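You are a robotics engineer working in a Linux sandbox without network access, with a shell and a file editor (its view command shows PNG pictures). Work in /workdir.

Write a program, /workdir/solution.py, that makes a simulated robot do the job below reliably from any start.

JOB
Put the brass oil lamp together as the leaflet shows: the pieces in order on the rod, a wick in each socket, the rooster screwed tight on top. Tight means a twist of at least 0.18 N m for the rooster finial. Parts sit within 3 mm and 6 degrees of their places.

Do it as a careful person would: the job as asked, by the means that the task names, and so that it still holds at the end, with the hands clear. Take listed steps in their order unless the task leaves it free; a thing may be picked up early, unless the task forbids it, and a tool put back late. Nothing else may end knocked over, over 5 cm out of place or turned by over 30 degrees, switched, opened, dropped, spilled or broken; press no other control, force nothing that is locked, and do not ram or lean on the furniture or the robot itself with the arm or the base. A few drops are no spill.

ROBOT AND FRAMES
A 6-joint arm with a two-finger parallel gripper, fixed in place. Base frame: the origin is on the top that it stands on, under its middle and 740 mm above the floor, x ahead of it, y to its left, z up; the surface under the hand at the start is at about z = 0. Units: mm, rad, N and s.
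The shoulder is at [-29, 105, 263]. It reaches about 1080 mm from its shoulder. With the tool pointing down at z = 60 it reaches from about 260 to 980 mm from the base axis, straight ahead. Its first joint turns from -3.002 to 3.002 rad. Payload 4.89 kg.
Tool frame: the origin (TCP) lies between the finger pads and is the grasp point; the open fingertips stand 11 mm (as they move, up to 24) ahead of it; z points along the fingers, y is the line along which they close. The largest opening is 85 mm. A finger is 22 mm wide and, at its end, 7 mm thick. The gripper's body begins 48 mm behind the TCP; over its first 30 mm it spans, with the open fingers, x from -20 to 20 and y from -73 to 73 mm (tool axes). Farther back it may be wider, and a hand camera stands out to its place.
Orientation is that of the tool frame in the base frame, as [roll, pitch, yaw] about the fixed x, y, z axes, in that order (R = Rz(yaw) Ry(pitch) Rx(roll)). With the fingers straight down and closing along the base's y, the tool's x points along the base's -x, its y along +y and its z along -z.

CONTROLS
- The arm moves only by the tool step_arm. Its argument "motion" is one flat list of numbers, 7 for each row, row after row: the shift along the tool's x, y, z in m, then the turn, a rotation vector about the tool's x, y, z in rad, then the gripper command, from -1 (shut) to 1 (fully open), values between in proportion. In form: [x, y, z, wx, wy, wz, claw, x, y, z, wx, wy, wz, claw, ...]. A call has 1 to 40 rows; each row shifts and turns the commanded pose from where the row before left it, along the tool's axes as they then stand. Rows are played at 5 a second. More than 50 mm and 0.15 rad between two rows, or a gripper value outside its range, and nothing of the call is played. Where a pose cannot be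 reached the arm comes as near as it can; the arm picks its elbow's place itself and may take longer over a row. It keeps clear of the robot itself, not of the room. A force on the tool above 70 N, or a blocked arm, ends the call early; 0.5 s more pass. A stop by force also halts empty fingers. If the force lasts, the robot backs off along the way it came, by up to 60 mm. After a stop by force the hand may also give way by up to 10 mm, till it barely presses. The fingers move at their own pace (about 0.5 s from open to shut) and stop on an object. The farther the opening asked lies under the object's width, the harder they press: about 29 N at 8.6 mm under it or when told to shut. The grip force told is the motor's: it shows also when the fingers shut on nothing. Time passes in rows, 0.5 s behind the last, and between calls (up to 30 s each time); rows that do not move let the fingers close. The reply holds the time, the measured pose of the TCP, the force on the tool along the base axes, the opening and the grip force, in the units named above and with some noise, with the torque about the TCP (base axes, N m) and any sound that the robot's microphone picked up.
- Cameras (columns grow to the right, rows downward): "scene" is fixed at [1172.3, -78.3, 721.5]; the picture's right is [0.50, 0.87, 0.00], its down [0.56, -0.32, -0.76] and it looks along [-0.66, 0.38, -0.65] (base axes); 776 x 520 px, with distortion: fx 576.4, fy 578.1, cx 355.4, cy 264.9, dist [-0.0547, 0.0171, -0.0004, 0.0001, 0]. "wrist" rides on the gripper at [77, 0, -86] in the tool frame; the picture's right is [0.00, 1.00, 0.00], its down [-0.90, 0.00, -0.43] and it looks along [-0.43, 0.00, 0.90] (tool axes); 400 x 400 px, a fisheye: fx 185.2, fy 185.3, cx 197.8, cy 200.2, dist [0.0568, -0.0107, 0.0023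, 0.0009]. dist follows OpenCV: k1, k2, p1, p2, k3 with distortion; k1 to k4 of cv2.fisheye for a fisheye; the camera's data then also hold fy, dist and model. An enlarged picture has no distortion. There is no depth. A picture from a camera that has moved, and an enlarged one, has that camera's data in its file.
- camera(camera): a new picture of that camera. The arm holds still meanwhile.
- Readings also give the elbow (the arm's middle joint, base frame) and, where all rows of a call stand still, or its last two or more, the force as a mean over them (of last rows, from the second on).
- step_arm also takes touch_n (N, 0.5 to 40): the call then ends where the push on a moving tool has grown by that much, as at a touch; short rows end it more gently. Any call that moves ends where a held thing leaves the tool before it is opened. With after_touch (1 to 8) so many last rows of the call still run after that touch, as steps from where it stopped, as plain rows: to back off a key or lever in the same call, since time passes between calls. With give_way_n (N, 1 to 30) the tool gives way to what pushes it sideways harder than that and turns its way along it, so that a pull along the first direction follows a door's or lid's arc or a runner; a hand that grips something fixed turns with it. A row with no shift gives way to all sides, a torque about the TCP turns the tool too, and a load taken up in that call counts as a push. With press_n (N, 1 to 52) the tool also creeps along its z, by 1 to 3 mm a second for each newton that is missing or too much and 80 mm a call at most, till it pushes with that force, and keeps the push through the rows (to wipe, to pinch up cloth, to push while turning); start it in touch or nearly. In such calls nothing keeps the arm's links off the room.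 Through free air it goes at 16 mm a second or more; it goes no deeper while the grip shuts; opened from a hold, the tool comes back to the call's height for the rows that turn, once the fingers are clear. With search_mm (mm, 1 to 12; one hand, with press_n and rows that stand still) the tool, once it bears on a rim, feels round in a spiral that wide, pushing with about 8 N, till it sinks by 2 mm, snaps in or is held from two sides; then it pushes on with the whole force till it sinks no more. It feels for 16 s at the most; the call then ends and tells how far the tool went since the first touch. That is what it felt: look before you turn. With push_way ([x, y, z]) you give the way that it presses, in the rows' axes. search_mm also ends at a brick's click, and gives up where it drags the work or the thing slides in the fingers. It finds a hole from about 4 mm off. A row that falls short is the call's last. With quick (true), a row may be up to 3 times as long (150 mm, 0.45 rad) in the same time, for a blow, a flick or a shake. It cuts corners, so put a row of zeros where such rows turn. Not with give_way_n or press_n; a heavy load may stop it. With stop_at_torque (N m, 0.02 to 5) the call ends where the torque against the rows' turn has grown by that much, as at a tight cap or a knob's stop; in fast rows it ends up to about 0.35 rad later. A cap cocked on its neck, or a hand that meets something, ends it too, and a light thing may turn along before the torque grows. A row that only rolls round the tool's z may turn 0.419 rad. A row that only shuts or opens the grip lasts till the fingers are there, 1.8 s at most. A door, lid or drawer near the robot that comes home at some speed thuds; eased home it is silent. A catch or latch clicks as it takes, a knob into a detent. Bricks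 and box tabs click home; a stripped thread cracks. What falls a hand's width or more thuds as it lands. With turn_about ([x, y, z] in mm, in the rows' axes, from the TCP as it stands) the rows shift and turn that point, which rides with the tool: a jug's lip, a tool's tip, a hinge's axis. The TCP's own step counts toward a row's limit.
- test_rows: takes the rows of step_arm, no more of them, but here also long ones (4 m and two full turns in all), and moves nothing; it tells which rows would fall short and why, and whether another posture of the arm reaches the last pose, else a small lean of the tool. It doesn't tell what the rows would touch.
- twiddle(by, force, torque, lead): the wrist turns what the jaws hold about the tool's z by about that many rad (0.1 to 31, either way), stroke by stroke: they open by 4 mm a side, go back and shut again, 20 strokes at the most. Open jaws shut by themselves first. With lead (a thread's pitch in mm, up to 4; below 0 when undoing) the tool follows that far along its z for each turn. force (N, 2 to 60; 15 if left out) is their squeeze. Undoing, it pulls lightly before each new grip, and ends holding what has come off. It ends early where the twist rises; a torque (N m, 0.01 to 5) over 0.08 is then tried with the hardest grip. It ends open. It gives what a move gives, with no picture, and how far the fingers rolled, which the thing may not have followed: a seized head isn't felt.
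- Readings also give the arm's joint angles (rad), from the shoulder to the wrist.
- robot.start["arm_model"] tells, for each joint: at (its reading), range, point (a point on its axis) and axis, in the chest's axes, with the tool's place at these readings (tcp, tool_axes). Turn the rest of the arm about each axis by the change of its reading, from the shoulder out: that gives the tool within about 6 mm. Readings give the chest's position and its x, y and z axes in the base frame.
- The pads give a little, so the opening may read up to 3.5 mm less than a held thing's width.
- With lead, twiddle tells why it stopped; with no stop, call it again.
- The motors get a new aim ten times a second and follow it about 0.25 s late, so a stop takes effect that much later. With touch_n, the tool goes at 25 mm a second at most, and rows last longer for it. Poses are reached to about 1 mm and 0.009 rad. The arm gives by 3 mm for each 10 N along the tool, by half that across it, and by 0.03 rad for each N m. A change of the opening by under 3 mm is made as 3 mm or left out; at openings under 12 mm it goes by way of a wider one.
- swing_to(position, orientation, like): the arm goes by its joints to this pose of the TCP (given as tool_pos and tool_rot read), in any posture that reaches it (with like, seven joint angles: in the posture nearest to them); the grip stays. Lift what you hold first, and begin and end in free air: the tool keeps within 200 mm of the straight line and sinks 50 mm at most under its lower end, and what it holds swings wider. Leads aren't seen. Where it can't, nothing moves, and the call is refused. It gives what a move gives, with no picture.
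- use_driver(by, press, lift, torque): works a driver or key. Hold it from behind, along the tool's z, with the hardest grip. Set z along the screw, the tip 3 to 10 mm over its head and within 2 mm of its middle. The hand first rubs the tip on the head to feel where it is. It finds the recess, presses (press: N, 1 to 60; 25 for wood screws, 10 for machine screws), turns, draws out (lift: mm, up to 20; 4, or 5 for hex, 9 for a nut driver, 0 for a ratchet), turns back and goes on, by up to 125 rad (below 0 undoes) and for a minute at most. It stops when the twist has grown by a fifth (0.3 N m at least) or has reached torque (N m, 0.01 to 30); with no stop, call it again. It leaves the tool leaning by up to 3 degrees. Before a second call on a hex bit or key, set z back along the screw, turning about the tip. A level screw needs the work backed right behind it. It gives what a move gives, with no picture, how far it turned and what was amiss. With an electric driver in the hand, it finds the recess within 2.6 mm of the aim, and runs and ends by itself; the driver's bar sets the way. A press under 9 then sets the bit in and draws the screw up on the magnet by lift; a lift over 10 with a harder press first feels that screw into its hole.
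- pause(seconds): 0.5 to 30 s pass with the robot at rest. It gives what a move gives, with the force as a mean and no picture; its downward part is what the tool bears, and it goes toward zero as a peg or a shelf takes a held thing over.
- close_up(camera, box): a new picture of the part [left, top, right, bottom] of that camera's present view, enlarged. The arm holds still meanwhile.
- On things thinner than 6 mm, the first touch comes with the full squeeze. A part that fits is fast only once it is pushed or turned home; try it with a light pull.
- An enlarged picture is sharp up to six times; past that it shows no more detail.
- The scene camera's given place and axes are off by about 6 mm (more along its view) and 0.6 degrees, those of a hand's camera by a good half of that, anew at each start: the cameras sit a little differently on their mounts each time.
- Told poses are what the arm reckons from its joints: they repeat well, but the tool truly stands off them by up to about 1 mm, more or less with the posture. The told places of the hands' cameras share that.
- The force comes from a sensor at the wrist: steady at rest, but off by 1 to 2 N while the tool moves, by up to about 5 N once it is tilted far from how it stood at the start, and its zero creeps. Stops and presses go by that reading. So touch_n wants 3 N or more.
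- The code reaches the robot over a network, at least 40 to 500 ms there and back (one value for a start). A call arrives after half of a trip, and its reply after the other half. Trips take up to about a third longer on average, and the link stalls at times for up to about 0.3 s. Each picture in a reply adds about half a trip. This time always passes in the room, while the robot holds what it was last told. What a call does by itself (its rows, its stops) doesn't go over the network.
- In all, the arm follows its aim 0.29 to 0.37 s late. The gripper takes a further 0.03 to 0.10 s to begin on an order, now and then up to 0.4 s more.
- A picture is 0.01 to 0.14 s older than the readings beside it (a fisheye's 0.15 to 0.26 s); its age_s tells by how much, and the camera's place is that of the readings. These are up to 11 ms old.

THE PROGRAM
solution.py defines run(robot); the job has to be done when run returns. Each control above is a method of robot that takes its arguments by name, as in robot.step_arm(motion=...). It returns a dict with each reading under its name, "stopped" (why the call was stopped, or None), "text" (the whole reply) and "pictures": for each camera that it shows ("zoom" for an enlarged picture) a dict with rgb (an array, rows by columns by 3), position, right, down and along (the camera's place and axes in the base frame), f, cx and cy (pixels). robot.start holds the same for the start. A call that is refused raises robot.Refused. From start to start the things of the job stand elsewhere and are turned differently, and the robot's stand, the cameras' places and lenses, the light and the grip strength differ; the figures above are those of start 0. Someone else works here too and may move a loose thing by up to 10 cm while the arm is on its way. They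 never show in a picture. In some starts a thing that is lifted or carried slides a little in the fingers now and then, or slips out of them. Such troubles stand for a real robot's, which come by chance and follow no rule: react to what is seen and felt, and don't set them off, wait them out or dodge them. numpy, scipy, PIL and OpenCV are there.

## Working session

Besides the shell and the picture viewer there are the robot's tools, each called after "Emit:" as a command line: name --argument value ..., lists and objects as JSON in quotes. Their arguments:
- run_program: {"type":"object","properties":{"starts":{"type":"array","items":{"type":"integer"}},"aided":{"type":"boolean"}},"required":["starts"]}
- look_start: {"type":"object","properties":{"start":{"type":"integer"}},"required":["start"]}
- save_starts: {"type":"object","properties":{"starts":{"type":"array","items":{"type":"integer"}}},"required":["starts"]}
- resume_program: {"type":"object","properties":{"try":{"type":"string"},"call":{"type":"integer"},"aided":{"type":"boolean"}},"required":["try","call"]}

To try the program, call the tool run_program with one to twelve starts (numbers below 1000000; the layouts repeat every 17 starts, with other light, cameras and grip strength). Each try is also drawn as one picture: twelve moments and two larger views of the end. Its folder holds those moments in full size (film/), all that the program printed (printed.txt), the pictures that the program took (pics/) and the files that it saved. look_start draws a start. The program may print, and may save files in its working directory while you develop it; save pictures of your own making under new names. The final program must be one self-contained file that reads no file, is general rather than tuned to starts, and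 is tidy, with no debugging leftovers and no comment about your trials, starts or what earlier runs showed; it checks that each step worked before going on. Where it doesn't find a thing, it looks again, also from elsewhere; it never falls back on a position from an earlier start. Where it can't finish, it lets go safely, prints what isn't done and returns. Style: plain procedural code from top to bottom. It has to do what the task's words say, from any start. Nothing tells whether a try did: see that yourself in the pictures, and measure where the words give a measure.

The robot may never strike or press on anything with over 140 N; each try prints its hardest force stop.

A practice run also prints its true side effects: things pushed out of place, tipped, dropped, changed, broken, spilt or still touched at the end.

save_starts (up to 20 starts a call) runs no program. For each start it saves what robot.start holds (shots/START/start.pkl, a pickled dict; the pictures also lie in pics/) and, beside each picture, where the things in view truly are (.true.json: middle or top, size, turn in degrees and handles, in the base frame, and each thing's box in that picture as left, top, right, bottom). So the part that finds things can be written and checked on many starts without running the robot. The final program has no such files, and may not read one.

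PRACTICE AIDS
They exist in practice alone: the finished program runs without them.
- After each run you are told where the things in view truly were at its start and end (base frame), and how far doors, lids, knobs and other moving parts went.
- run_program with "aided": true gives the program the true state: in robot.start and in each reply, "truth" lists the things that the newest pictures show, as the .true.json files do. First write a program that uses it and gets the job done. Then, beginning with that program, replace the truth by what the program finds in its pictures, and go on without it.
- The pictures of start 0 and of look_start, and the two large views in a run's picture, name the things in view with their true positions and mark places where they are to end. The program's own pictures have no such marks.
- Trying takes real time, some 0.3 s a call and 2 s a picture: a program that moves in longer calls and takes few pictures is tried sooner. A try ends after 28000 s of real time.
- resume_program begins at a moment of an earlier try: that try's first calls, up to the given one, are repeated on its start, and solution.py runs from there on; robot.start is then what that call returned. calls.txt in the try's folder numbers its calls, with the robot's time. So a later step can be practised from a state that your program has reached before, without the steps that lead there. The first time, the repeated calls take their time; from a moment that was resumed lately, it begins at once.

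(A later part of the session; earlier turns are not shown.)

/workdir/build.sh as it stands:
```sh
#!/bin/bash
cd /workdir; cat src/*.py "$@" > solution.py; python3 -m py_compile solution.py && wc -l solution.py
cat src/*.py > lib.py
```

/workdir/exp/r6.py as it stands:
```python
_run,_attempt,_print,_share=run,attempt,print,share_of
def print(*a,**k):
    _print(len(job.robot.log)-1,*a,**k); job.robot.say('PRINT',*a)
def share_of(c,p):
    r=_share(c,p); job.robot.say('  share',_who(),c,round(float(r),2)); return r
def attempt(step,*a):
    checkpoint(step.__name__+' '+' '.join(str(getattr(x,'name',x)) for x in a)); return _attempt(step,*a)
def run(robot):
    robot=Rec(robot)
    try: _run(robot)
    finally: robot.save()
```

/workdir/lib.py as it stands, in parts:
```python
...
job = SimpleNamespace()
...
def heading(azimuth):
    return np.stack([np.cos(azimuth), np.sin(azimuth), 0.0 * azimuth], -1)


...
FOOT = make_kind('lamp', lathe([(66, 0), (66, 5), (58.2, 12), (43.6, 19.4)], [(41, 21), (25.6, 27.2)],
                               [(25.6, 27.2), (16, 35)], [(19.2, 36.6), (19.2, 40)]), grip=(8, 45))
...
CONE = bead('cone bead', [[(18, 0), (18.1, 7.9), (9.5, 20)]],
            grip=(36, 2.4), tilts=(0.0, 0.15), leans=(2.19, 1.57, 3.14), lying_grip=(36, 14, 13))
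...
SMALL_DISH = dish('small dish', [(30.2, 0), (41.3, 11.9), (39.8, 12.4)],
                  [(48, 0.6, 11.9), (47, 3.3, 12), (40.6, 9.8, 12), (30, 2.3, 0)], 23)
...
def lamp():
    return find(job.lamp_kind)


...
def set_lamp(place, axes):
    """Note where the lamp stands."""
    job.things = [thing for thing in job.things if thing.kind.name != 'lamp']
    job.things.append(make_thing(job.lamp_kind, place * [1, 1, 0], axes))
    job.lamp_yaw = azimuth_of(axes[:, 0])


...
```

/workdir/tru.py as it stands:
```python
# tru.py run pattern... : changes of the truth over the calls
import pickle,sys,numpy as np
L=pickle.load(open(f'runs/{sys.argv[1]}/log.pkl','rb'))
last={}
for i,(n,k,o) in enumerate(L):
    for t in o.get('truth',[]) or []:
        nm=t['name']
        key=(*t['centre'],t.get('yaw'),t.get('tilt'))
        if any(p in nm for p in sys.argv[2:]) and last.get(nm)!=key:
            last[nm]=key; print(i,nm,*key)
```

Emit:
run_program --starts '[3023,3024]' --aided true

```text
start 3023: the program ran to its end; ended at 152 s after 77 calls; force stops 0; side effects: none; picture: runs/044_start3023/film.png
truly, at the start (base frame, mm): oil lamp foot middle [298.0, -536.0, 119.0], turned 178.0 degrees; tall baluster middle [226.0, -372.0, 24.0], turned 161.0 degrees; flat lamp collar middle [28.0, -625.0, 7.0], turned -127.0 degrees; large oil dish middle [401.0, -272.0, 14.0], turned 90.0 degrees; ball bead middle [244.0, -309.0, 13.0], turned 85.0 degrees; waisted baluster middle [399.0, -404.0, 16.0], turned 113.0 degrees; small oil dish middle [599.0, -700.0, 12.0], turned 164.0 degrees; cone bead middle [228.0, -101.0, 10.0], turned -107.0 degrees; lamp wick middle [345.0, -423.0, 18.0], turned 121.0 degrees; lamp wick middle [321.0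, -686.0, 18.0], turned -145.0 degrees; lamp wick middle [544.0, -609.0, 18.0], turned -40.0 degrees; lamp wick middle [481.0, -616.0, 18.0], turned 142.0 degrees; lamp wick middle [181.0, -625.0, 18.0], turned -88.0 degrees; rooster finial middle [432.0, -544.0, 10.0], turned -126.0 degrees; lamp leaflet middle [603.0, -217.0, 133.0], turned -88.0 degrees
truly, at the end (base frame, mm): oil lamp foot middle [297.0, -535.0, 119.0], turned 178.0 degrees; tall baluster middle [297.0, -535.0, 64.0], turned -58.0 degrees; flat lamp collar middle [28.0, -625.0, 7.0], turned -127.0 degrees; large oil dish middle [401.0, -272.0, 14.0], turned 90.0 degrees; ball bead middle [244.0, -309.0, 13.0], turned 85.0 degrees; waisted baluster middle [399.0, -404.0, 16.0], turned 113.0 degrees; small oil dish middle [599.0, -700.0, 12.0], turned 164.0 degrees; lamp wick middle [345.0, -423.0, 18.0], turned 121.0 degrees; lamp wick middle [321.0, -686.0, 18.0], turned -145.0 degrees; lamp wick middle [544.0, -609.0, 18.0], turned -40.0 degrees; lamp wick middle [481.0, -616.0, 18.0], turned 142.0 degrees; lamp wick middle [181.0, -625.0, 18.0], turned -88.0 degrees; rooster finial middle [432.0, -544.0, 10.0], turned -126.0 degrees; wick rack middle [420.0, -700.0, 7.0], turned -90.0 degrees; lamp leaflet middle [603.0, -217.0, 133.0], turned -88.0 degrees
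36 Trouble: the tall baluster is not between the open fingers.
77 The lamp is assembled and the rooster is tight.

start 3024: the program ran to its end; ended at 99 s after 60 calls; force stops 0; side effects: none; picture: runs/044_start3024/film.png
truly, at the start (base frame, mm): oil lamp foot middle [311.0, -459.0, 119.0], turned 91.0 degrees; tall baluster middle [97.0, -395.0, 24.0], turned -8.0 degrees; flat lamp collar middle [246.0, -609.0, 7.0], turned -168.0 degrees; large oil dish middle [337.0, -179.0, 14.0], turned 109.0 degrees; ball bead middle [178.0, -412.0, 13.0], turned -52.0 degrees; waisted baluster middle [443.0, -476.0, 16.0], turned -101.0 degrees; small oil dish middle [279.0, -800.0, 12.0], turned -136.0 degrees; cone bead middle [149.0, -630.0, 10.0], turned -19.0 degrees; lamp wick middle [477.0, -416.0, 18.0], turned 149.0 degrees; lamp wick middle [105.0, -694.0, 18.0], turned 92.0 degrees; lamp wick middle [363.0, -361.0, 18.0], turned 135.0 degrees; lamp wick middle [595.0, -581.0, 18.0], turned 74.0 degrees; lamp wick middle [366.0, -709.0, 18.0], turned -149.0 degrees; rooster finial middle [41.0, -673.0, 10.0], turned -81.0 degrees
truly, at the end (base frame, mm): oil lamp foot middle [311.0, -460.0, 119.0], turned 91.0 degrees; tall baluster middle [311.0, -461.0, 64.0], turned 88.0 degrees; flat lamp collar middle [246.0, -609.0, 7.0], turned -168.0 degrees; large oil dish middle [337.0, -179.0, 14.0], turned 109.0 degrees; ball bead middle [178.0, -412.0, 13.0], turned -52.0 degrees; waisted baluster middle [443.0, -476.0, 16.0], turned -101.0 degrees; small oil dish middle [279.0, -800.0, 12.0], turned -136.0 degrees; cone bead middle [149.0, -630.0, 10.0], turned -19.0 degrees; lamp wick middle [477.0, -416.0, 18.0],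 turned 149.0 degrees; lamp wick middle [105.0, -694.0, 18.0], turned 92.0 degrees; lamp wick middle [363.0, -361.0, 18.0], turned 135.0 degrees; lamp wick middle [595.0, -581.0, 18.0], turned 74.0 degrees; lamp wick middle [366.0, -709.0, 18.0], turned -149.0 degrees; rooster finial middle [41.0, -673.0, 10.0], turned -81.0 degrees; wick rack middle [420.0, -700.0, 7.0], turned -90.0 degrees; lamp leaflet middle [542.0, -174.0, 133.0], turned -89.0 degrees
60 The lamp is assembled and the rooster is tight.
```

```bash
cd /workdir && grep -n "lamp\|PRINT\|CHECK" runs/044_start3023/trace.txt | head -30; echo; grep -n "lamp\|PRINT\|CHECK\|pads" runs/044_start3024/trace.txt | head -30; python3 tru.py 044_start3023 "oil lamp foot" "tall baluster"
```

```text
1:0 CHECKPOINT look_round 
11:5   rec scene lamp [ 291.6 -514.7   22.3] 0.92
279:15   rec wrist lamp [ 297.1 -535.4   22.3] 0.93
311:17   rec wrist lamp [ 297.2 -535.5   22.3] 0.95
373:21   rec scene lamp [ 297.4 -535.7   22.3] 0.92
567:27 CHECKPOINT make_room 
568:27 CHECKPOINT mount tall baluster
577:29   rec wrist lamp [ 297.7 -532.9   22.3] 0.84
637:36 PRINT Trouble: the tall baluster is not between the open fingers.
647:40   rec scene lamp [ 297.4 -535.7   22.3] 0.91
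913:77 PRINT The lamp is assembled and the rooster is tight.

1:0 CHECKPOINT look_round 
12:6   rec scene lamp [ 322.9 -463.4   22.3] 0.92
214:16   fit calibrate_wrist<look_round pads [438.74 -72.2  386.51] d [ 0.21  0.07 -0.37] turn [ 0.2 -0.  -0.2] share 0.96
215:16   fit calibrate_wrist<look_round pads [438.75 -72.2  386.5 ] d [-0.81  0.27  1.37] turn [ 0.2 -0.  -0.2] share 0.96
216:16   fit calibrate_wrist<look_round pads [438.74 -72.2  386.53] d [ 0.65 -0.02 -2.63] turn [ 0.2 -0.  -0.2] share 0.96
217:16   fit calibrate_wrist<look_round pads [438.76 -72.2  386.47] d [-0.59  0.65  4.17] turn [ 0.2 -0.  -0.2] share 0.96
218:16   fit calibrate_wrist<look_round pads [438.7  -72.28 391.52] d [ 0.47 -0.09 -0.47] turn [ 0.1 -0.  -0.1] share 0.72
227:18   rec wrist lamp [ 311.5 -460.5   22.3] 0.95
259:22   rec scene lamp [ 311.4 -460.4   22.3] 0.93
461:31 CHECKPOINT make_room 
462:31 CHECKPOINT mount tall baluster
512:60 PRINT The lamp is assembled and the rooster is tight.
0 oil lamp foot 298.0 -536.0 119.0 178.0 0
0 tall baluster 226.0 -372.0 24.0 161.0 0
31 tall baluster 174.0 -295.0 24.0 161.0 0
59 tall baluster 174.0 -295.0 46.0 162.0 0
61 tall baluster 299.0 -537.0 306.0 -68.0 0
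63 tall baluster 267.0 -542.0 277.0 -69.0 0
65 tall baluster 330.0 -530.0 276.0 -69.0 0
68 tall baluster 298.0 -535.0 283.0 -57.0 1
69 tall baluster 297.0 -535.0 273.0 -57.0 1
70 tall baluster 297.0 -536.0 269.0 -57.0 1
71 tall baluster 298.0 -535.0 266.0 -57.0 1
72 tall baluster 298.0 -535.0 252.0 -57.0 1
73 oil lamp foot 297.0 -535.0 119.0 178.0 0
73 tall baluster 297.0 -535.0 71.0 -57.0 1
74 tall baluster 297.0 -535.0 64.0 -57.0 1
75 tall baluster 297.0 -535.0 64.0 -58.0 0
```

```bash
cd /workdir && cat > exp/r14.py <<'EOF'
_steps=steps_of_job
def steps_of_job(): return _steps()[:2]
_cs=calibrate_scene
def calibrate_scene():
    foot=lamp(); rng=np.random.default_rng(int(abs(foot.place[0])*10))
    shift=rng.choice([25,35,65,95])*heading(rng.uniform(0,6.28))
    set_lamp(foot.place+shift,foot.axes); print('FAKE',shift)
    _cs(); print('turn deg',Rotation.from_matrix(job.scene_turn).as_rotvec()*57.3,[(t.kind.name,t.middle[:2].round()) for t in job.things if t.kind in (FOOT,CONE,SMALL_DISH)])
EOF
./build.sh exp/dev.py exp/r6.py exp/r14.py
```

```text
1953 solution.py
```

Emit:
run_program --starts '[3023,3024,3025,3026]' --aided true

```text
start 3023: the program ran to its end; ended at 71 s after 42 calls; force stops 0; side effects: none; picture: runs/045_start3023/film.png
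truly, at the start (base frame, mm): oil lamp foot middle [298.0, -536.0, 119.0], turned 178.0 degrees; tall baluster middle [226.0, -372.0, 24.0], turned 161.0 degrees; flat lamp collar middle [28.0, -625.0, 7.0], turned -127.0 degrees; large oil dish middle [401.0, -272.0, 14.0], turned 90.0 degrees; ball bead middle [244.0, -309.0, 13.0], turned 85.0 degrees; waisted baluster middle [399.0, -404.0, 16.0], turned 113.0 degrees; small oil dish middle [599.0, -700.0, 12.0], turned 164.0 degrees; cone bead middle [228.0, -101.0, 10.0], turned -107.0 degrees; lamp wick middle [345.0, -423.0, 18.0], turned 121.0 degrees; lamp wick middle [321.0, -686.0, 18.0], turned -145.0 degrees; lamp wick middle [544.0, -609.0, 18.0], turned -40.0 degrees; lamp wick middle [481.0, -616.0, 18.0], turned 142.0 degrees; lamp wick middle [181.0, -625.0, 18.0], turned -88.0 degrees; rooster finial middle [432.0, -544.0, 10.0], turned -126.0 degrees; lamp leaflet middle [603.0, -217.0, 133.0], turned -88.0 degrees
truly, at the end (base frame, mm): oil lamp foot middle [298.0, -536.0, 119.0], turned 178.0 degrees; tall baluster middle [226.0, -372.0, 24.0], turned 161.0 degrees; flat lamp collar middle [28.0, -625.0, 7.0], turned -127.0 degrees; large oil dish middle [401.0, -272.0, 14.0], turned 90.0 degrees; ball bead middle [244.0, -309.0, 13.0], turned 85.0 degrees; waisted baluster middle [399.0, -404.0, 16.0], turned 113.0 degrees; small oil dish middle [599.0, -700.0, 12.0], turned 164.0 degrees; cone bead middle [228.0, -101.0, 10.0], turned -107.0 degrees; lamp wick middle [345.0, -423.0, 18.0], turned 121.0 degrees; lamp wick middle [321.0, -686.0, 18.0], turned -145.0 degrees; lamp wick middle [544.0, -609.0, 18.0], turned -40.0 degrees; lamp wick middle [481.0, -616.0, 18.0], turned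 142.0 degrees; lamp wick middle [181.0, -625.0, 18.0], turned -88.0 degrees; rooster finial middle [432.0, -544.0, 10.0], turned -126.0 degrees
13 FAKE [-0.48 25.    0.  ]
42 turn deg [-0.59 -0.16 -0.34] [('lamp', array([ 297., -536.])), ('small dish', array([ 599., -698.])), ('cone bead', array([ 223., -105.]))]
42 The lamp is assembled and the rooster is tight.

start 3024: the program ran to its end; ended at 64 s after 50 calls; force stops 0; side effects: none; picture: runs/045_start3024/film.png
truly, at the start (base frame, mm): oil lamp foot middle [311.0, -459.0, 119.0], turned 91.0 degrees; tall baluster middle [97.0, -395.0, 24.0], turned -8.0 degrees; flat lamp collar middle [246.0, -609.0, 7.0], turned -168.0 degrees; large oil dish middle [337.0, -179.0, 14.0], turned 109.0 degrees; ball bead middle [178.0, -412.0, 13.0], turned -52.0 degrees; waisted baluster middle [443.0, -476.0, 16.0], turned -101.0 degrees; small oil dish middle [279.0, -800.0, 12.0], turned -136.0 degrees; cone bead middle [149.0, -630.0, 10.0], turned -19.0 degrees; lamp wick middle [477.0, -416.0, 18.0], turned 149.0 degrees; lamp wick middle [105.0, -694.0, 18.0], turned 92.0 degrees; lamp wick middle [363.0, -361.0, 18.0], turned 135.0 degrees; lamp wick middle [595.0, -581.0, 18.0], turned 74.0 degrees; lamp wick middle [366.0, -709.0, 18.0], turned -149.0 degrees; rooster finial middle [41.0, -673.0, 10.0], turned -81.0 degrees
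truly, at the end (base frame, mm): oil lamp foot middle [311.0, -459.0, 119.0], turned 91.0 degrees; tall baluster middle [97.0, -395.0, 24.0], turned -8.0 degrees; flat lamp collar middle [246.0, -609.0, 7.0], turned -168.0 degrees; large oil dish middle [337.0, -179.0, 14.0], turned 109.0 degrees; ball bead middle [178.0, -412.0, 13.0], turned -52.0 degrees; waisted baluster middle [443.0, -476.0, 16.0], turned -101.0 degrees; small oil dish middle [279.0, -800.0, 12.0], turned -136.0 degrees; cone bead middle [149.0, -630.0, 10.0], turned -19.0 degrees; lamp wick middle [477.0, -416.0, 18.0], turned 149.0 degrees; lamp wick middle [105.0, -694.0, 18.0], turned 92.0 degrees; lamp wick middle [363.0, -361.0, 18.0], turned 135.0 degrees; lamp wick middle [595.0, -581.0, 18.0], turned 74.0 degrees; lamp wick middle [366.0, -709.0, 18.0], turned -149.0 degrees; rooster finial middle [41.0, -673.0, 10.0], turned -81.0 degrees; lamp leaflet middle [542.0, -174.0, 133.0], turned -89.0 degrees
16 FAKE [10.16 33.49  0.  ]
50 turn deg [0.11 0.42 0.37] [('lamp', array([ 312., -460.])), ('small dish', array([ 281., -805.])), ('cone bead', array([ 148., -631.]))]
50 The lamp is assembled and the rooster is tight.

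start 3025: the program ran to its end; ended at 87 s after 40 calls; force stops 0; side effects: none; picture: runs/045_start3025/film.png
truly, at the start (base frame, mm): oil lamp foot middle [230.0, 580.0, 119.0], turned 46.0 degrees; tall baluster middle [367.0, 461.0, 24.0], turned -143.0 degrees; flat lamp collar middle [467.0, 452.0, 7.0], turned -169.0 degrees; large oil dish middle [16.0, 379.0, 14.0], turned 25.0 degrees; ball bead middle [301.0, 342.0, 13.0], turned -28.0 degrees; waisted baluster middle [112.0, 527.0, 16.0], turned -75.0 degrees; small oil dish middle [255.0, 922.0, 12.0], turned 140.0 degrees; cone bead middle [178.0, 301.0, 10.0], turned 31.0 degrees; lamp wick middle [60.0, 599.0, 18.0], turned 139.0 degrees; lamp wick middle [42.0, 660.0, 18.0], turned 46.0 degrees; lamp wick middle [212.0, 463.0, 18.0], turned 33.0 degrees; lamp wick middle [329.0, 618.0, 18.0], turned -159.0 degrees; lamp wick middle [541.0, 739.0, 18.0], turned -142.0 degrees; rooster finial middle [363.0, 766.0, 10.0], turned 176.0 degrees; lamp leaflet middle [-258.0, 496.0, 133.0], turned 39.0 degrees
truly, at the end (base frame, mm): oil lamp foot middle [230.0, 580.0, 119.0], turned 46.0 degrees; tall baluster middle [367.0, 461.0, 24.0], turned -143.0 degrees; flat lamp collar middle [467.0, 452.0, 7.0], turned -169.0 degrees; large oil dish middle [16.0, 379.0, 14.0], turned 25.0 degrees; ball bead middle [301.0, 342.0, 13.0], turned -28.0 degrees; waisted baluster middle [112.0, 527.0, 16.0], turned -75.0 degrees; small oil dish middle [255.0, 922.0, 12.0], turned 140.0 degrees; cone bead middle [178.0, 301.0, 10.0], turned 31.0 degrees; lamp wick middle [60.0, 599.0, 18.0], turned 139.0 degrees; lamp wick middle [42.0, 660.0, 18.0], turned 46.0 degrees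; lamp wick middle [212.0, 463.0, 18.0], turned 33.0 degrees; lamp wick middle [329.0, 618.0, 18.0], turned -159.0 degrees; lamp wick middle [541.0, 739.0, 18.0], turned -142.0 degrees; rooster finial middle [363.0, 766.0, 10.0], turned 176.0 degrees; wick rack middle [233.0, 757.0, 7.0], turned 45.0 degrees
22 FAKE [17.54 30.29  0.  ]
40 turn deg [-0.91  0.56  0.42] [('lamp', array([230., 580.])), ('small dish', array([253., 916.]))]
40 The lamp is assembled and the rooster is tight.

start 3026: the program ran to its end; ended at 62 s after 45 calls; force stops 0; side effects: none; picture: runs/045_start3026/film.png
truly, at the start (base frame, mm): oil lamp foot middle [500.0, 315.0, 119.0], turned 0.0 degrees; tall baluster middle [328.0, 290.0, 24.0], turned -16.0 degrees; flat lamp collar middle [457.0, 438.0, 7.0], turned 156.0 degrees; large oil dish middle [244.0, 412.0, 14.0], turned 85.0 degrees; ball bead middle [330.0, 58.0, 13.0], turned -45.0 degrees; waisted baluster middle [319.0, 147.0, 16.0], turned 93.0 degrees; small oil dish middle [856.0, 320.0, 12.0], turned -18.0 degrees; cone bead middle [215.0, 234.0, 10.0], turned 146.0 degrees; lamp wick middle [618.0, 201.0, 18.0], turned 31.0 degrees; lamp wick middle [721.0, 227.0, 18.0], turned 145.0 degrees; lamp wick middle [520.0, 166.0, 18.0], turned -19.0 degrees; lamp wick middle [547.0, 200.0, 18.0], turned 159.0 degrees; lamp wick middle [654.0, 311.0, 18.0], turned -144.0 degrees; rooster finial middle [562.0, 569.0, 10.0], turned 91.0 degrees; lamp leaflet middle [230.0, 604.0, 133.0], turned 0.0 degrees
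truly, at the end (base frame, mm): oil lamp foot middle [500.0, 315.0, 119.0], turned 0.0 degrees; tall baluster middle [328.0, 290.0, 24.0], turned -16.0 degrees; flat lamp collar middle [457.0, 438.0, 7.0], turned 156.0 degrees; large oil dish middle [244.0, 412.0, 14.0], turned 85.0 degrees; ball bead middle [330.0, 58.0, 13.0], turned -45.0 degrees; waisted baluster middle [319.0, 147.0, 16.0], turned 93.0 degrees; small oil dish middle [856.0, 320.0, 12.0], turned -18.0 degrees; cone bead middle [215.0, 234.0, 10.0], turned 146.0 degrees; lamp wick middle [618.0, 201.0, 18.0], turned 31.0 degrees; lamp wick middle [721.0, 227.0, 18.0], turned 145.0 degrees; lamp wick middle [520.0, 166.0, 18.0], turned -19.0 degrees; lamp wick middle [547.0, 200.0, 18.0], turned 159.0 degrees; lamp wick middle [654.0, 311.0, 18.0], turned -144.0 degrees; rooster finial middle [562.0, 569.0, 10.0], turned 91.0 degrees
16 FAKE [76.57 56.23  0.  ]
45 turn deg [0. 0. 0.] [('lamp', array([507., 317.])), ('small dish', array([863., 325.])), ('cone bead', array([222., 238.]))]
45 The lamp is assembled and the rooster is tight.
```

```bash
cd /workdir && ./build.sh && awk 'length>120{print FILENAME": "FNR}' solution.py; python3 - <<'EOF'
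import ast,re
src=open('solution.py').read(); t=ast.parse(src)
names=[n.name for n in t.body if isinstance(n,(ast.FunctionDef,ast.ClassDef))]
for n in t.body:
    if isinstance(n,ast.Assign):
        for tg in n.targets:
            names+= [x.id for x in ast.walk(tg) if isinstance(x,ast.Name)]
for n in names:
    if len(re.findall(r'\b'+n+r'\b',src))<2: print('unused',n)
for a in set(re.findall(r'job\.(\w+)',src)):
    if len(re.findall(r'job\.'+a+r'\b',src))<2: print('job once',a)
EOF
rm -rf src_046; cp -r src src_046; cp solution.py v/sol_046.py
```

```text
1888 solution.py
unused run
```

Emit:
run_program --starts '[4000,4001,4002,4003,4004,4005,4006,4007,4008,4009,4010,4011]'

```text
start 4000: the program ran to its end; ended at 1006 s after 473 calls; force stops 0; side effects: none; picture: runs/046_start4000/film.png
truly, at the start (base frame, mm): oil lamp foot middle [258.0, -525.0, 119.0], turned -74.0 degrees; tall baluster middle [231.0, -394.0, 24.0], turned -108.0 degrees; flat lamp collar middle [108.0, -677.0, 7.0], turned -4.0 degrees; large oil dish middle [368.0, -166.0, 14.0], turned 116.0 degrees; ball bead middle [143.0, -299.0, 13.0], turned 17.0 degrees; waisted baluster middle [496.0, -536.0, 16.0], turned -57.0 degrees; small oil dish middle [195.0, -797.0, 12.0], turned 158.0 degrees; cone bead middle [133.0, -361.0, 10.0], turned 154.0 degrees; lamp wick middle [594.0, -708.0, 18.0], turned -71.0 degrees; lamp wick middle [484.0, -700.0, 18.0], turned -23.0 degrees; lamp wick middle [292.0, -691.0, 18.0], turned -166.0 degrees; lamp wick middle [493.0, -818.0, 18.0], turned 10.0 degrees; lamp wick middle [389.0, -899.0, 18.0], turned 164.0 degrees; rooster finial middle [45.0, -577.0, 10.0], turned 2.0 degrees; lamp leaflet middle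 [588.0, -190.0, 133.0], turned -90.0 degrees
truly, at the end (base frame, mm): oil lamp foot middle [259.0, -524.0, 119.0], turned -75.0 degrees; tall baluster middle [259.0, -525.0, 64.0], turned -68.0 degrees; large oil dish middle [257.0, -530.0, 114.0], turned -16.0 degrees; ball bead middle [259.0, -525.0, 141.0], turned 177.0 degrees; waisted baluster middle [259.0, -524.0, 170.0], turned 133.0 degrees; small oil dish middle [261.0, -522.0, 197.0], turned 128.0 degrees; cone bead middle [259.0, -524.0, 219.0], turned -128.0 degrees; lamp wick middle [246.0, -565.0, 123.0], turned 83.0 degrees; lamp wick middle [294.0, -548.0, 123.0], turned 113.0 degrees; lamp wick middle [292.0, -498.0, 123.0], turned 13.0 degrees; lamp wick middle [216.0, -526.0, 123.0], turned 23.0 degrees; lamp wick middle [244.0, -484.0, 123.0], turned 155.0 degrees; rooster finial middle [257.0, -525.0, 261.0], turned 12.0 degrees; lamp leaflet middle [588.0, -190.0, 133.0], turned -90.0 degrees
The lamp is assembled and the rooster is tight.

start 4001: the program ran to its end; ended at 1132 s after 496 calls; force stops 0; side effects: none; picture: runs/046_start4001/film.png
truly, at the start (base frame, mm): oil lamp foot middle [163.0, 554.0, 119.0], turned -33.0 degrees; tall baluster middle [172.0, 385.0, 24.0], turned -82.0 degrees; flat lamp collar middle [314.0, 746.0, 7.0], turned -117.0 degrees; large oil dish middle [-1.0, 363.0, 14.0], turned 39.0 degrees; ball bead middle [241.0, 449.0, 13.0], turned -151.0 degrees; waisted baluster middle [336.0, 662.0, 16.0], turned 35.0 degrees; small oil dish middle [85.0, 887.0, 12.0], turned -44.0 degrees; cone bead middle [368.0, 501.0, 10.0], turned -130.0 degrees; lamp wick middle [266.0, 511.0, 18.0], turned 160.0 degrees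; lamp wick middle [118.0, 658.0, 18.0], turned 61.0 degrees; lamp wick middle [-11.0, 532.0, 18.0], turned -79.0 degrees; lamp wick middle [53.0, 650.0, 18.0], turned 156.0 degrees; lamp wick middle [320.0, 905.0, 18.0], turned -165.0 degrees; rooster finial middle [538.0, 724.0, 10.0], turned -79.0 degrees; wick rack middle [198.0, 792.0, 7.0], turned 45.0 degrees
truly, at the end (base frame, mm): oil lamp foot middle [163.0, 554.0, 119.0], turned -33.0 degrees; tall baluster middle [163.0, 554.0, 64.0], turned -32.0 degrees; large oil dish middle [160.0, 550.0, 114.0], turned -32.0 degrees; ball bead middle [163.0, 554.0, 141.0], turned -171.0 degrees; waisted baluster middle [163.0, 554.0, 170.0], turned 34.0 degrees; small oil dish middle [165.0, 551.0, 197.0], turned 39.0 degrees; cone bead middle [163.0, 554.0, 219.0], turned -111.0 degrees; lamp wick middle [140.0, 518.0, 123.0], turned 79.0 degrees; lamp wick middle [159.0, 598.0, 123.0], turned 34.0 degrees; lamp wick middle [121.0, 565.0, 123.0], turned 147.0 degrees; lamp wick middle [203.0, 571.0, 123.0], turned 27.0 degrees; lamp wick middle [190.0, 522.0, 123.0], turned -117.0 degrees; rooster finial middle [164.0, 554.0, 261.0], turned 158.0 degrees; lamp leaflet middle [-289.0, 466.0, 133.0], turned 50.0 degrees
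The lamp is assembled and the rooster is tight.

start 4002: the program ran to its end; ended at 1119 s after 505 calls; force stops 0; side effects: none; picture: runs/046_start4002/film.png
truly, at the start (base frame, mm): oil lamp foot middle [568.0, 282.0, 119.0], turned 165.0 degrees; tall baluster middle [668.0, 74.0, 24.0], turned -153.0 degrees; flat lamp collar middle [449.0, 105.0, 7.0], turned -67.0 degrees; large oil dish middle [238.0, 269.0, 14.0], turned 152.0 degrees; ball bead middle [388.0, -5.0, 13.0], turned 141.0 degrees; waisted baluster middle [791.0, 203.0, 16.0], turned -72.0 degrees; small oil dish middle [932.0, 346.0, 12.0], turned -123.0 degrees; cone bead middle [450.0, 307.0, 10.0], turned -97.0 degrees; lamp wick middle [671.0, 128.0, 18.0], turned 155.0 degrees; lamp wick middle [916.0, 258.0, 18.0], turned -4.0 degrees; lamp wick middle [520.0, 89.0, 18.0], turned 173.0 degrees; lamp wick middle [701.0, 155.0, 18.0], turned -89.0 degrees; lamp wick middle [823.0, 142.0, 18.0], turned 88.0 degrees; rooster finial middle [560.0, 473.0, 10.0], turned -138.0 degrees
truly, at the end (base frame, mm): oil lamp foot middle [591.0, 254.0, 119.0], turned 164.0 degrees; tall baluster middle [590.0, 253.0, 64.0], turned 155.0 degrees; large oil dish middle [594.0, 249.0, 114.0], turned 42.0 degrees; ball bead middle [591.0, 254.0, 141.0], turned -119.0 degrees; waisted baluster middle [590.0, 254.0, 170.0], turned -83.0 degrees; small oil dish middle [590.0, 257.0, 197.0], turned -174.0 degrees; cone bead middle [590.0, 254.0, 219.0], turned -96.0 degrees; lamp wick middle [569.0, 217.0, 123.0], turned 115.0 degrees; lamp wick middle [586.0, 297.0, 123.0], turned -158.0 degrees; lamp wick middle [549.0, 263.0, 123.0], turned 150.0 degrees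; lamp wick middle [630.0, 270.0, 123.0], turned 55.0 degrees; lamp wick middle [619.0, 221.0, 123.0], turned -80.0 degrees; rooster finial middle [590.0, 255.0, 261.0], turned -73.0 degrees
The lamp is assembled and the rooster is tight.

start 4003: the program ran to its end; ended at 1270 s after 519 calls; force stops 0; side effects: none; picture: runs/046_start4003/film.png
truly, at the start (base frame, mm): oil lamp foot middle [295.0, -544.0, 119.0], turned -168.0 degrees; tall baluster middle [23.0, -329.0, 24.0], turned 29.0 degrees; flat lamp collar middle [82.0, -739.0, 7.0], turned -110.0 degrees; large oil dish middle [243.0, -202.0, 14.0], turned 156.0 degrees; ball bead middle [50.0, -628.0, 13.0], turned -53.0 degrees; waisted baluster middle [98.0, -560.0, 16.0], turned -146.0 degrees; small oil dish middle [242.0, -925.0, 12.0], turned -102.0 degrees; cone bead middle [240.0, -365.0, 10.0], turned -98.0 degrees; lamp wick middle [167.0, -583.0, 18.0], turned 63.0 degrees; lamp wick middle [143.0, -405.0, 18.0], turned -176.0 degrees; lamp wick middle [244.0, -734.0, 18.0], turned -49.0 degrees; lamp wick middle [213.0, -679.0, 18.0], turned -145.0 degrees; lamp wick middle [257.0, -689.0, 18.0], turned -155.0 degrees; rooster finial middle [456.0, -715.0, 10.0], turned 22.0 degrees; lamp leaflet middle [499.0, -384.0, 133.0], turned -91.0 degrees; wick rack middle [320.0, -750.0, 7.0], turned -90.0 degrees
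truly, at the end (base frame, mm): oil lamp foot middle [294.0, -544.0, 119.0], turned -169.0 degrees; tall baluster middle [294.0, -544.0, 64.0], turned 123.0 degrees; large oil dish middle [292.0, -539.0, 114.0], turned -152.0 degrees; ball bead middle [294.0, -544.0, 141.0], turned -14.0 degrees; waisted baluster middle [294.0, -544.0, 170.0], turned -95.0 degrees; small oil dish middle [292.0, -541.0, 197.0], turned -153.0 degrees; cone bead middle [294.0, -544.0, 219.0], turned -107.0 degrees; lamp wick middle [274.0, -506.0, 123.0], turned -59.0 degrees; lamp wick middle [333.0, -563.0, 123.0], turned 128.0 degrees; lamp wick middle [324.0, -513.0, 123.0], turned -102.0 degrees; lamp wick middle [288.0, -586.0, 123.0], turned -94.0 degrees; lamp wick middle [252.0, -551.0, 123.0], turned -146.0 degrees; rooster finial middle [293.0, -545.0, 261.0], turned 52.0 degrees; lamp leaflet middle [499.0, -384.0, 133.0], turned -91.0 degrees
Trouble: the small dish has slipped out of the fingers.
The lamp is assembled and the rooster is tight.

start 4004: the program ran to its end; ended at 1056 s after 550 calls; force stops 0; side effects: none; picture: runs/046_start4004/film.png
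truly, at the start (base frame, mm): oil lamp foot middle [522.0, 368.0, 119.0], turned -168.0 degrees; tall baluster middle [460.0, 176.0, 24.0], turned 72.0 degrees; flat lamp collar middle [693.0, 322.0, 7.0], turned -56.0 degrees; large oil dish middle [256.0, 279.0, 14.0], turned 69.0 degrees; ball bead middle [293.0, 431.0, 13.0], turned 2.0 degrees; waisted baluster middle [701.0, -11.0, 16.0], turned 108.0 degrees; small oil dish middle [831.0, 290.0, 12.0], turned -116.0 degrees; cone bead middle [418.0, 94.0, 10.0], turned 27.0 degrees; lamp wick middle [605.0, 185.0, 18.0], turned 83.0 degrees; lamp wick middle [639.0, 448.0, 18.0], turned -160.0 degrees; lamp wick middle [550.0, 240.0, 18.0], turned -105.0 degrees; lamp wick middle [630.0, 501.0, 18.0], turned 123.0 degrees; lamp wick middle [781.0, 474.0, 18.0], turned 145.0 degrees; rooster finial middle [615.0, 98.0, 10.0], turned 60.0 degrees
truly, at the end (base frame, mm): oil lamp foot middle [519.0, 366.0, 119.0], turned -167.0 degrees; tall baluster middle [519.0, 366.0, 64.0], turned 30.0 degrees; large oil dish middle [516.0, 361.0, 114.0], turned -32.0 degrees; ball bead middle [518.0, 366.0, 141.0], turned -68.0 degrees; waisted baluster middle [518.0, 366.0, 170.0], turned 148.0 degrees; small oil dish middle [515.0, 366.0, 197.0], turned -104.0 degrees; cone bead middle [518.0, 366.0, 219.0], turned 62.0 degrees; lamp wick middle [546.0, 332.0, 123.0], turned 134.0 degrees; lamp wick middle [517.0, 408.0, 123.0], turned -36.0 degrees; lamp wick middle [559.0, 381.0, 123.0], turned -20.0 degrees; lamp wick middle [495.0, 329.0, 123.0], turned 31.0 degrees; rooster finial middle [519.0, 365.0, 261.0], turned 121.0 degrees
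Trouble: the flat collar is not between the open fingers.
The lamp is assembled and the rooster is tight.

start 4005: the program ran to its end; ended at 1320 s after 619 calls; force stops 0; side effects: none; picture: runs/046_start4005/film.png
truly, at the start (base frame, mm): oil lamp foot middle [801.0, -205.0, 119.0], turned -68.0 degrees; tall baluster middle [816.0, 64.0, 24.0], turned 178.0 degrees; flat lamp collar middle [1068.0, -28.0, 7.0], turned 75.0 degrees; large oil dish middle [555.0, -91.0, 14.0], turned -21.0 degrees; ball bead middle [626.0, 45.0, 13.0], turned 62.0 degrees; waisted baluster middle [973.0, -166.0, 16.0], turned 107.0 degrees; small oil dish middle [1076.0, -191.0, 12.0], turned 58.0 degrees; cone bead middle [792.0, -72.0, 10.0], turned -112.0 degrees; lamp wick middle [853.0, -45.0, 18.0], turned 161.0 degrees; lamp wick middle [767.0, 26.0, 18.0], turned -120.0 degrees; lamp wick middle [811.0, -16.0, 18.0], turned -15.0 degrees; lamp wick middle [908.0, 54.0, 18.0], turned 23.0 degrees; lamp wick middle [933.0, 20.0, 18.0], turned -110.0 degrees; rooster finial middle [895.0, 216.0, 10.0], turned 94.0 degrees
truly, at the end (base frame, mm): oil lamp foot middle [774.0, -177.0, 119.0], turned -68.0 degrees; tall baluster middle [775.0, -178.0, 64.0], turned 147.0 degrees; large oil dish middle [771.0, -182.0, 114.0], turned -41.0 degrees; ball bead middle [775.0, -178.0, 141.0], turned 2.0 degrees; waisted baluster middle [775.0, -178.0, 170.0], turned 37.0 degrees; small oil dish middle [776.0, -181.0, 197.0], turned 28.0 degrees; cone bead middle [774.0, -178.0, 219.0], turned -36.0 degrees; lamp wick middle [778.0, -135.0, 123.0], turned 117.0 degrees; lamp wick middle [817.0, -169.0, 123.0], turned 112.0 degrees;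 lamp wick middle [747.0, -211.0, 123.0], turned 4.0 degrees; lamp wick middle [735.0, -161.0, 123.0], turned 51.0 degrees; lamp wick middle [797.0, -215.0, 123.0], turned 123.0 degrees; rooster finial middle [776.0, -177.0, 261.0], turned -170.0 degrees
Trouble: the cone bead has slipped out of the fingers.
Trouble: the rooster has shifted between the fingers.
Trouble: the rooster has shifted between the fingers.
The lamp is assembled and the rooster is tight.

start 4006: the program ran to its end; ended at 1152 s after 515 calls; force stops 0; side effects: none; picture: runs/046_start4006/film.png
truly, at the start (base frame, mm): oil lamp foot middle [344.0, 181.0, 119.0], turned -172.0 degrees; tall baluster middle [415.0, 335.0, 24.0], turned 116.0 degrees; flat lamp collar middle [796.0, 126.0, 7.0], turned -65.0 degrees; large oil dish middle [170.0, 370.0, 14.0], turned -54.0 degrees; ball bead middle [311.0, 383.0, 13.0], turned -46.0 degrees; waisted baluster middle [727.0, 542.0, 16.0], turned 147.0 degrees; small oil dish middle [858.0, 308.0, 12.0], turned 92.0 degrees; cone bead middle [569.0, 303.0, 10.0], turned -71.0 degrees; lamp wick middle [706.0, 368.0, 18.0], turned 10.0 degrees; lamp wick middle [726.0, 478.0, 18.0], turned 101.0 degrees; lamp wick middle [639.0, 67.0, 18.0], turned -82.0 degrees; lamp wick middle [681.0, 276.0, 18.0], turned -151.0 degrees; lamp wick middle [605.0, 256.0, 18.0], turned 175.0 degrees; rooster finial middle [483.0, 141.0, 10.0], turned 75.0 degrees; lamp leaflet middle [213.0, 595.0, 133.0], turned 0.0 degrees
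truly, at the end (base frame, mm): oil lamp foot middle [374.0, 153.0, 119.0], turned -172.0 degrees; tall baluster middle [374.0, 153.0, 64.0], turned 168.0 degrees; large oil dish middle [371.0, 149.0, 114.0], turned -39.0 degrees; ball bead middle [375.0, 152.0, 141.0], turned -36.0 degrees; waisted baluster middle [375.0, 152.0, 170.0], turned -154.0 degrees; small oil dish middle [375.0, 156.0, 197.0], turned 175.0 degrees; cone bead middle [374.0, 153.0, 219.0], turned -73.0 degrees; lamp wick middle [376.0, 196.0, 123.0], turned 6.0 degrees; lamp wick middle [398.0, 118.0, 123.0], turned 131.0 degrees; lamp wick middle [347.0, 119.0, 123.0], turned -9.0 degrees; lamp wick middle [415.0, 164.0, 123.0], turned 31.0 degrees; rooster finial middle [374.0, 154.0, 261.0], turned -84.0 degrees
Trouble: the small dish is not between the open fingers.
The lamp is assembled and the rooster is tight.

start 4007: the program ran to its end; ended at 1015 s after 519 calls; force stops 0; side effects: none; picture: runs/046_start4007/film.png
truly, at the start (base frame, mm): oil lamp foot middle [584.0, -197.0, 119.0], turned -43.0 degrees; tall baluster middle [381.0, -274.0, 24.0], turned 108.0 degrees; flat lamp collar middle [868.0, -234.0, 7.0], turned -168.0 degrees; large oil dish middle [430.0, -54.0, 14.0], turned 86.0 degrees; ball bead middle [560.0, -322.0, 13.0], turned -127.0 degrees; waisted baluster middle [688.0, -394.0, 16.0], turned 28.0 degrees; small oil dish middle [752.0, -564.0, 12.0], turned -49.0 degrees; cone bead middle [428.0, -414.0, 10.0], turned 17.0 degrees; lamp wick middle [912.0, -423.0, 18.0], turned 15.0 degrees; lamp wick middle [913.0, -291.0, 18.0], turned 55.0 degrees; lamp wick middle [658.0, -317.0, 18.0], turned 174.0 degrees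; lamp wick middle [639.0, -379.0, 18.0], turned -5.0 degrees; lamp wick middle [681.0, -280.0, 18.0], turned 7.0 degrees; rooster finial middle [680.0, -486.0, 10.0], turned 121.0 degrees
truly, at the end (base frame, mm): oil lamp foot middle [582.0, -196.0, 119.0], turned -43.0 degrees; tall baluster middle [582.0, -196.0, 64.0], turned 67.0 degrees; large oil dish middle [586.0, -192.0, 114.0], turned 138.0 degrees; ball bead middle [582.0, -196.0, 141.0], turned 97.0 degrees; waisted baluster middle [582.0, -196.0, 170.0], turned 128.0 degrees; small oil dish middle [582.0, -199.0, 197.0], turned -8.0 degrees; cone bead middle [582.0, -196.0, 219.0], turned 47.0 degrees; lamp wick middle [561.0, -159.0, 123.0], turned -15.0 degrees; lamp wick middle [578.0, -239.0, 123.0], turned 106.0 degrees; lamp wick middle [541.0, -205.0, 123.0], turned 76.0 degrees; lamp wick middle [611.0, -164.0, 123.0], turned -117.0 degrees; lamp wick middle [621.0, -213.0, 123.0], turned 89.0 degrees; rooster finial middle [583.0, -195.0, 261.0], turned -117.0 degrees; lamp leaflet middle [537.0, 202.0, 133.0], turned -53.0 degrees
The lamp is assembled and the rooster is tight.

start 4008: the program ran to its end; ended at 1021 s after 520 calls; force stops 0; side effects: none; picture: runs/046_start4008/film.png
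truly, at the start (base frame, mm): oil lamp foot middle [219.0, 493.0, 119.0], turned 112.0 degrees; tall baluster middle [128.0, 243.0, 24.0], turned -159.0 degrees; flat lamp collar middle [333.0, 388.0, 7.0], turned 73.0 degrees; large oil dish middle [-13.0, 420.0, 14.0], turned -129.0 degrees; ball bead middle [309.0, 267.0, 13.0], turned 83.0 degrees; waisted baluster middle [438.0, 485.0, 16.0], turned -135.0 degrees; small oil dish middle [603.0, 670.0, 12.0], turned 96.0 degrees; cone bead middle [-98.0, 310.0, 10.0], turned 79.0 degrees; lamp wick middle [240.0, 798.0, 18.0], turned 161.0 degrees; lamp wick middle [414.0, 714.0, 18.0], turned -24.0 degrees; lamp wick middle [455.0, 430.0, 18.0], turned 142.0 degrees; lamp wick middle [477.0, 790.0, 18.0], turned -179.0 degrees; lamp wick middle [498.0, 498.0, 18.0], turned 80.0 degrees; rooster finial middle [398.0, 601.0, 10.0], turned 172.0 degrees; lamp leaflet middle [-158.0, 554.0, 133.0], turned 45.0 degrees
truly, at the end (base frame, mm): oil lamp foot middle [218.0, 492.0, 119.0], turned 112.0 degrees; tall baluster middle [218.0, 493.0, 64.0], turned 41.0 degrees; large oil dish middle [222.0, 496.0, 114.0], turned 134.0 degrees; ball bead middle [218.0, 492.0, 141.0], turned 15.0 degrees; waisted baluster middle [219.0, 492.0, 170.0], turned -116.0 degrees; small oil dish middle [222.0, 490.0, 197.0], turned 61.0 degrees; cone bead middle [218.0, 492.0, 219.0], turned -111.0 degrees; lamp wick middle [256.0, 473.0, 123.0], turned -180.0 degrees; lamp wick middle [211.0, 450.0, 123.0], turned 123.0 degrees; lamp wick middle [249.0, 523.0, 123.0], turned -28.0 degrees; lamp wick middle [199.0, 531.0, 123.0], turned 6.0 degrees; rooster finial middle [217.0, 493.0, 261.0], turned -32.0 degrees; lamp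 leaflet middle [-158.0, 554.0, 133.0], turned 45.0 degrees
The lamp is assembled and the rooster is tight.

start 4009: the program ran to its end; ended at 1101 s after 513 calls; force stops 0; side effects: none; picture: runs/046_start4009/film.png
truly, at the start (base frame, mm): oil lamp foot middle [298.0, -536.0, 119.0], turned 178.0 degrees; tall baluster middle [226.0, -372.0, 24.0], turned 161.0 degrees; flat lamp collar middle [28.0, -625.0, 7.0], turned -127.0 degrees; large oil dish middle [401.0, -272.0, 14.0], turned 90.0 degrees; ball bead middle [244.0, -309.0, 13.0], turned 85.0 degrees; waisted baluster middle [399.0, -404.0, 16.0], turned 113.0 degrees; small oil dish middle [599.0, -700.0, 12.0], turned 164.0 degrees; cone bead middle [228.0, -101.0, 10.0], turned -107.0 degrees; lamp wick middle [345.0, -423.0, 18.0], turned 121.0 degrees; lamp wick middle [321.0, -686.0, 18.0], turned -145.0 degrees; lamp wick middle [544.0, -609.0, 18.0], turned -40.0 degrees; lamp wick middle [481.0, -616.0, 18.0], turned 142.0 degrees; lamp wick middle [181.0, -625.0, 18.0], turned -88.0 degrees; rooster finial middle [432.0, -544.0, 10.0], turned -126.0 degrees
truly, at the end (base frame, mm): oil lamp foot middle [299.0, -536.0, 119.0], turned 178.0 degrees; large oil dish middle [304.0, -536.0, 114.0], turned 101.0 degrees; ball bead middle [299.0, -536.0, 141.0], turned 165.0 degrees; waisted baluster middle [299.0, -536.0, 170.0], turned 132.0 degrees; small oil dish middle [301.0, -540.0, 197.0], turned 29.0 degrees; cone bead middle [299.0, -536.0, 219.0], turned -119.0 degrees; lamp wick middle [259.0, -519.0, 123.0], turned -114.0 degrees; lamp wick middle [304.0, -494.0, 123.0], turned 79.0 degrees; lamp wick middle [270.0, -568.0, 123.0], turned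 115.0 degrees; lamp wick middle [341.0, -529.0, 123.0], turned 145.0 degrees; lamp wick middle [320.0, -575.0, 123.0], turned -39.0 degrees; rooster finial middle [300.0, -536.0, 261.0], turned -168.0 degrees; lamp leaflet middle [603.0, -217.0, 133.0], turned -88.0 degrees
The lamp is assembled and the rooster is tight.

start 4010: the program ran to its end; ended at 33 s after 37 calls; force stops 0; side effects: none; picture: runs/046_start4010/film.png
truly, at the start (base frame, mm): oil lamp foot middle [311.0, -459.0, 119.0], turned 91.0 degrees; tall baluster middle [97.0, -395.0, 24.0], turned -8.0 degrees; flat lamp collar middle [246.0, -609.0, 7.0], turned -168.0 degrees; large oil dish middle [337.0, -179.0, 14.0], turned 109.0 degrees; ball bead middle [178.0, -412.0, 13.0], turned -52.0 degrees; waisted baluster middle [443.0, -476.0, 16.0], turned -101.0 degrees; small oil dish middle [279.0, -800.0, 12.0], turned -136.0 degrees; cone bead middle [149.0, -630.0, 10.0], turned -19.0 degrees; lamp wick middle [477.0, -416.0, 18.0], turned 149.0 degrees; lamp wick middle [105.0, -694.0, 18.0], turned 92.0 degrees; lamp wick middle [363.0, -361.0, 18.0], turned 135.0 degrees; lamp wick middle [595.0, -581.0, 18.0], turned 74.0 degrees; lamp wick middle [366.0, -709.0, 18.0], turned -149.0 degrees; rooster finial middle [41.0, -673.0, 10.0], turned -81.0 degrees
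truly, at the end (base frame, mm): oil lamp foot middle [311.0, -459.0, 119.0], turned 91.0 degrees; tall baluster middle [97.0, -395.0, 24.0], turned -8.0 degrees; flat lamp collar middle [246.0, -609.0, 7.0], turned -168.0 degrees; large oil dish middle [337.0, -179.0, 14.0], turned 109.0 degrees; ball bead middle [178.0, -412.0, 13.0], turned -52.0 degrees; waisted baluster middle [443.0, -476.0, 16.0], turned -101.0 degrees; small oil dish middle [279.0, -800.0, 12.0], turned -136.0 degrees; cone bead middle [149.0, -630.0, 10.0], turned -19.0 degrees; lamp wick middle [477.0, -416.0, 18.0], turned 149.0 degrees; lamp wick middle [105.0, -694.0, 18.0], turned 92.0 degrees; lamp wick middle [363.0, -361.0, 18.0], turned 135.0 degrees; lamp wick middle [595.0, -581.0, 18.0], turned 74.0 degrees; lamp wick middle [366.0, -709.0, 18.0], turned -149.0 degrees; rooster finial middle [41.0, -673.0, 10.0], turned -81.0 degrees
Trouble: the arm did not get where it was sent (None).
Trouble: the arm did not get where it was sent (None).
Trouble: the arm did not get where it was sent (None).
Trouble: the arm did not get where it was sent (None).
Trouble: the arm did not get where it was sent (None).
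Trouble: the arm did not get where it was sent (None).
Trouble: the arm did not get where it was sent (None).
Trouble: the arm did not get where it was sent (None).
Not done: find the parts; make room round the foot; put the tall baluster on the rod; put the flat collar on the rod; put the large dish on the rod; stand a wick in socket 1; stand a wick in socket 2; stand a wick in socket 3; stand a wick in socket 4; stand a wick in socket 5; put the ball bead on the rod; put the waisted baluster on the rod; see to the wick in socket 1; see to the wick in socket 2; see to the wick in socket 3; see to the wick in socket 4; see to the wick in socket 5; put the small dish on the rod; put the cone bead on the rod; start the rooster on the thread; screw the rooster down; turn the rooster tight; see to the wick in socket 1; see to the wick in socket 2; see to the wick in socket 3; see to the wick in socket 4; see to the wick in socket 5; take the hand away.

start 4011: the program ran to its end; ended at 983 s after 487 calls; force stops 0; side effects: none; picture: runs/046_start4011/film.png
truly, at the start (base frame, mm): oil lamp foot middle [230.0, 580.0, 119.0], turned 46.0 degrees; tall baluster middle [367.0, 461.0, 24.0], turned -143.0 degrees; flat lamp collar middle [467.0, 452.0, 7.0], turned -169.0 degrees; large oil dish middle [16.0, 379.0, 14.0], turned 25.0 degrees; ball bead middle [301.0, 342.0, 13.0], turned -28.0 degrees; waisted baluster middle [112.0, 527.0, 16.0], turned -75.0 degrees; small oil dish middle [255.0, 922.0, 12.0], turned 140.0 degrees; cone bead middle [178.0, 301.0, 10.0], turned 31.0 degrees; lamp wick middle [60.0, 599.0, 18.0], turned 139.0 degrees; lamp wick middle [42.0, 660.0, 18.0], turned 46.0 degrees; lamp wick middle [212.0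, 463.0, 18.0], turned 33.0 degrees; lamp wick middle [329.0, 618.0, 18.0], turned -159.0 degrees; lamp wick middle [541.0, 739.0, 18.0], turned -142.0 degrees; rooster finial middle [363.0, 766.0, 10.0], turned 176.0 degrees
truly, at the end (base frame, mm): oil lamp foot middle [231.0, 580.0, 119.0], turned 45.0 degrees; tall baluster middle [232.0, 580.0, 64.0], turned -102.0 degrees; large oil dish middle [237.0, 579.0, 114.0], turned 70.0 degrees; ball bead middle [232.0, 580.0, 141.0], turned -78.0 degrees; waisted baluster middle [232.0, 580.0, 170.0], turned -55.0 degrees; small oil dish middle [234.0, 578.0, 197.0], turned 68.0 degrees; cone bead middle [231.0, 580.0, 219.0], turned 39.0 degrees; lamp wick middle [230.0, 537.0, 123.0], turned 135.0 degrees; lamp wick middle [273.0, 565.0, 123.0], turned 104.0 degrees; lamp wick middle [208.0, 616.0, 123.0], turned -94.0 degrees; lamp wick middle [259.0, 614.0, 123.0], turned -120.0 degrees; lamp wick middle [191.0, 569.0, 123.0], turned 173.0 degrees; rooster finial middle [230.0, 581.0, 261.0], turned -22.0 degrees
The lamp is assembled and the rooster is tight.
```

```bash
cd /workdir && ls runs/046_start4010 runs/046_start4010/pics && cut -c1-260 runs/046_start4010/calls.txt | head -50
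```

```text
runs/046_start4010:
calls.txt
film
film.png
pics
printed.txt
solution.py

runs/046_start4010/pics:
000_scene.json
000_scene.png
000_wrist.json
000_wrist.png
002_scene.json
002_scene.png
006_scene.json
006_scene.png
010_scene.json
010_scene.png
014_scene.json
014_scene.png
018_scene.json
018_scene.png
022_scene.json
022_scene.png
026_scene.json
026_scene.png
030_scene.json
030_scene.png
1 0.9 s step_arm
2 1.1 s camera
3 2.4 s step_arm
4 3.4 s step_arm
5 4.3 s step_arm
6 4.5 s camera
7 5.9 s step_arm
8 6.8 s step_arm
9 7.8 s step_arm
10 8.0 s camera
11 9.3 s step_arm
12 10.3 s step_arm
13 11.2 s step_arm
14 11.4 s camera
15 12.8 s step_arm
16 13.7 s step_arm
17 14.7 s step_arm
18 14.9 s camera
19 16.2 s step_arm
20 17.4 s step_arm
21 18.4 s step_arm
22 18.6 s camera
23 19.9 s step_arm
24 20.8 s step_arm
25 21.8 s step_arm
26 22.0 s camera
27 23.3 s step_arm
28 24.2 s step_arm
29 25.2 s step_arm
30 25.4 s camera
31 26.7 s step_arm
32 27.7 s step_arm
33 28.8 s step_arm
34 29.7 s step_arm
35 30.8 s step_arm
36 31.8 s step_arm
37 32.9 s step_arm
```

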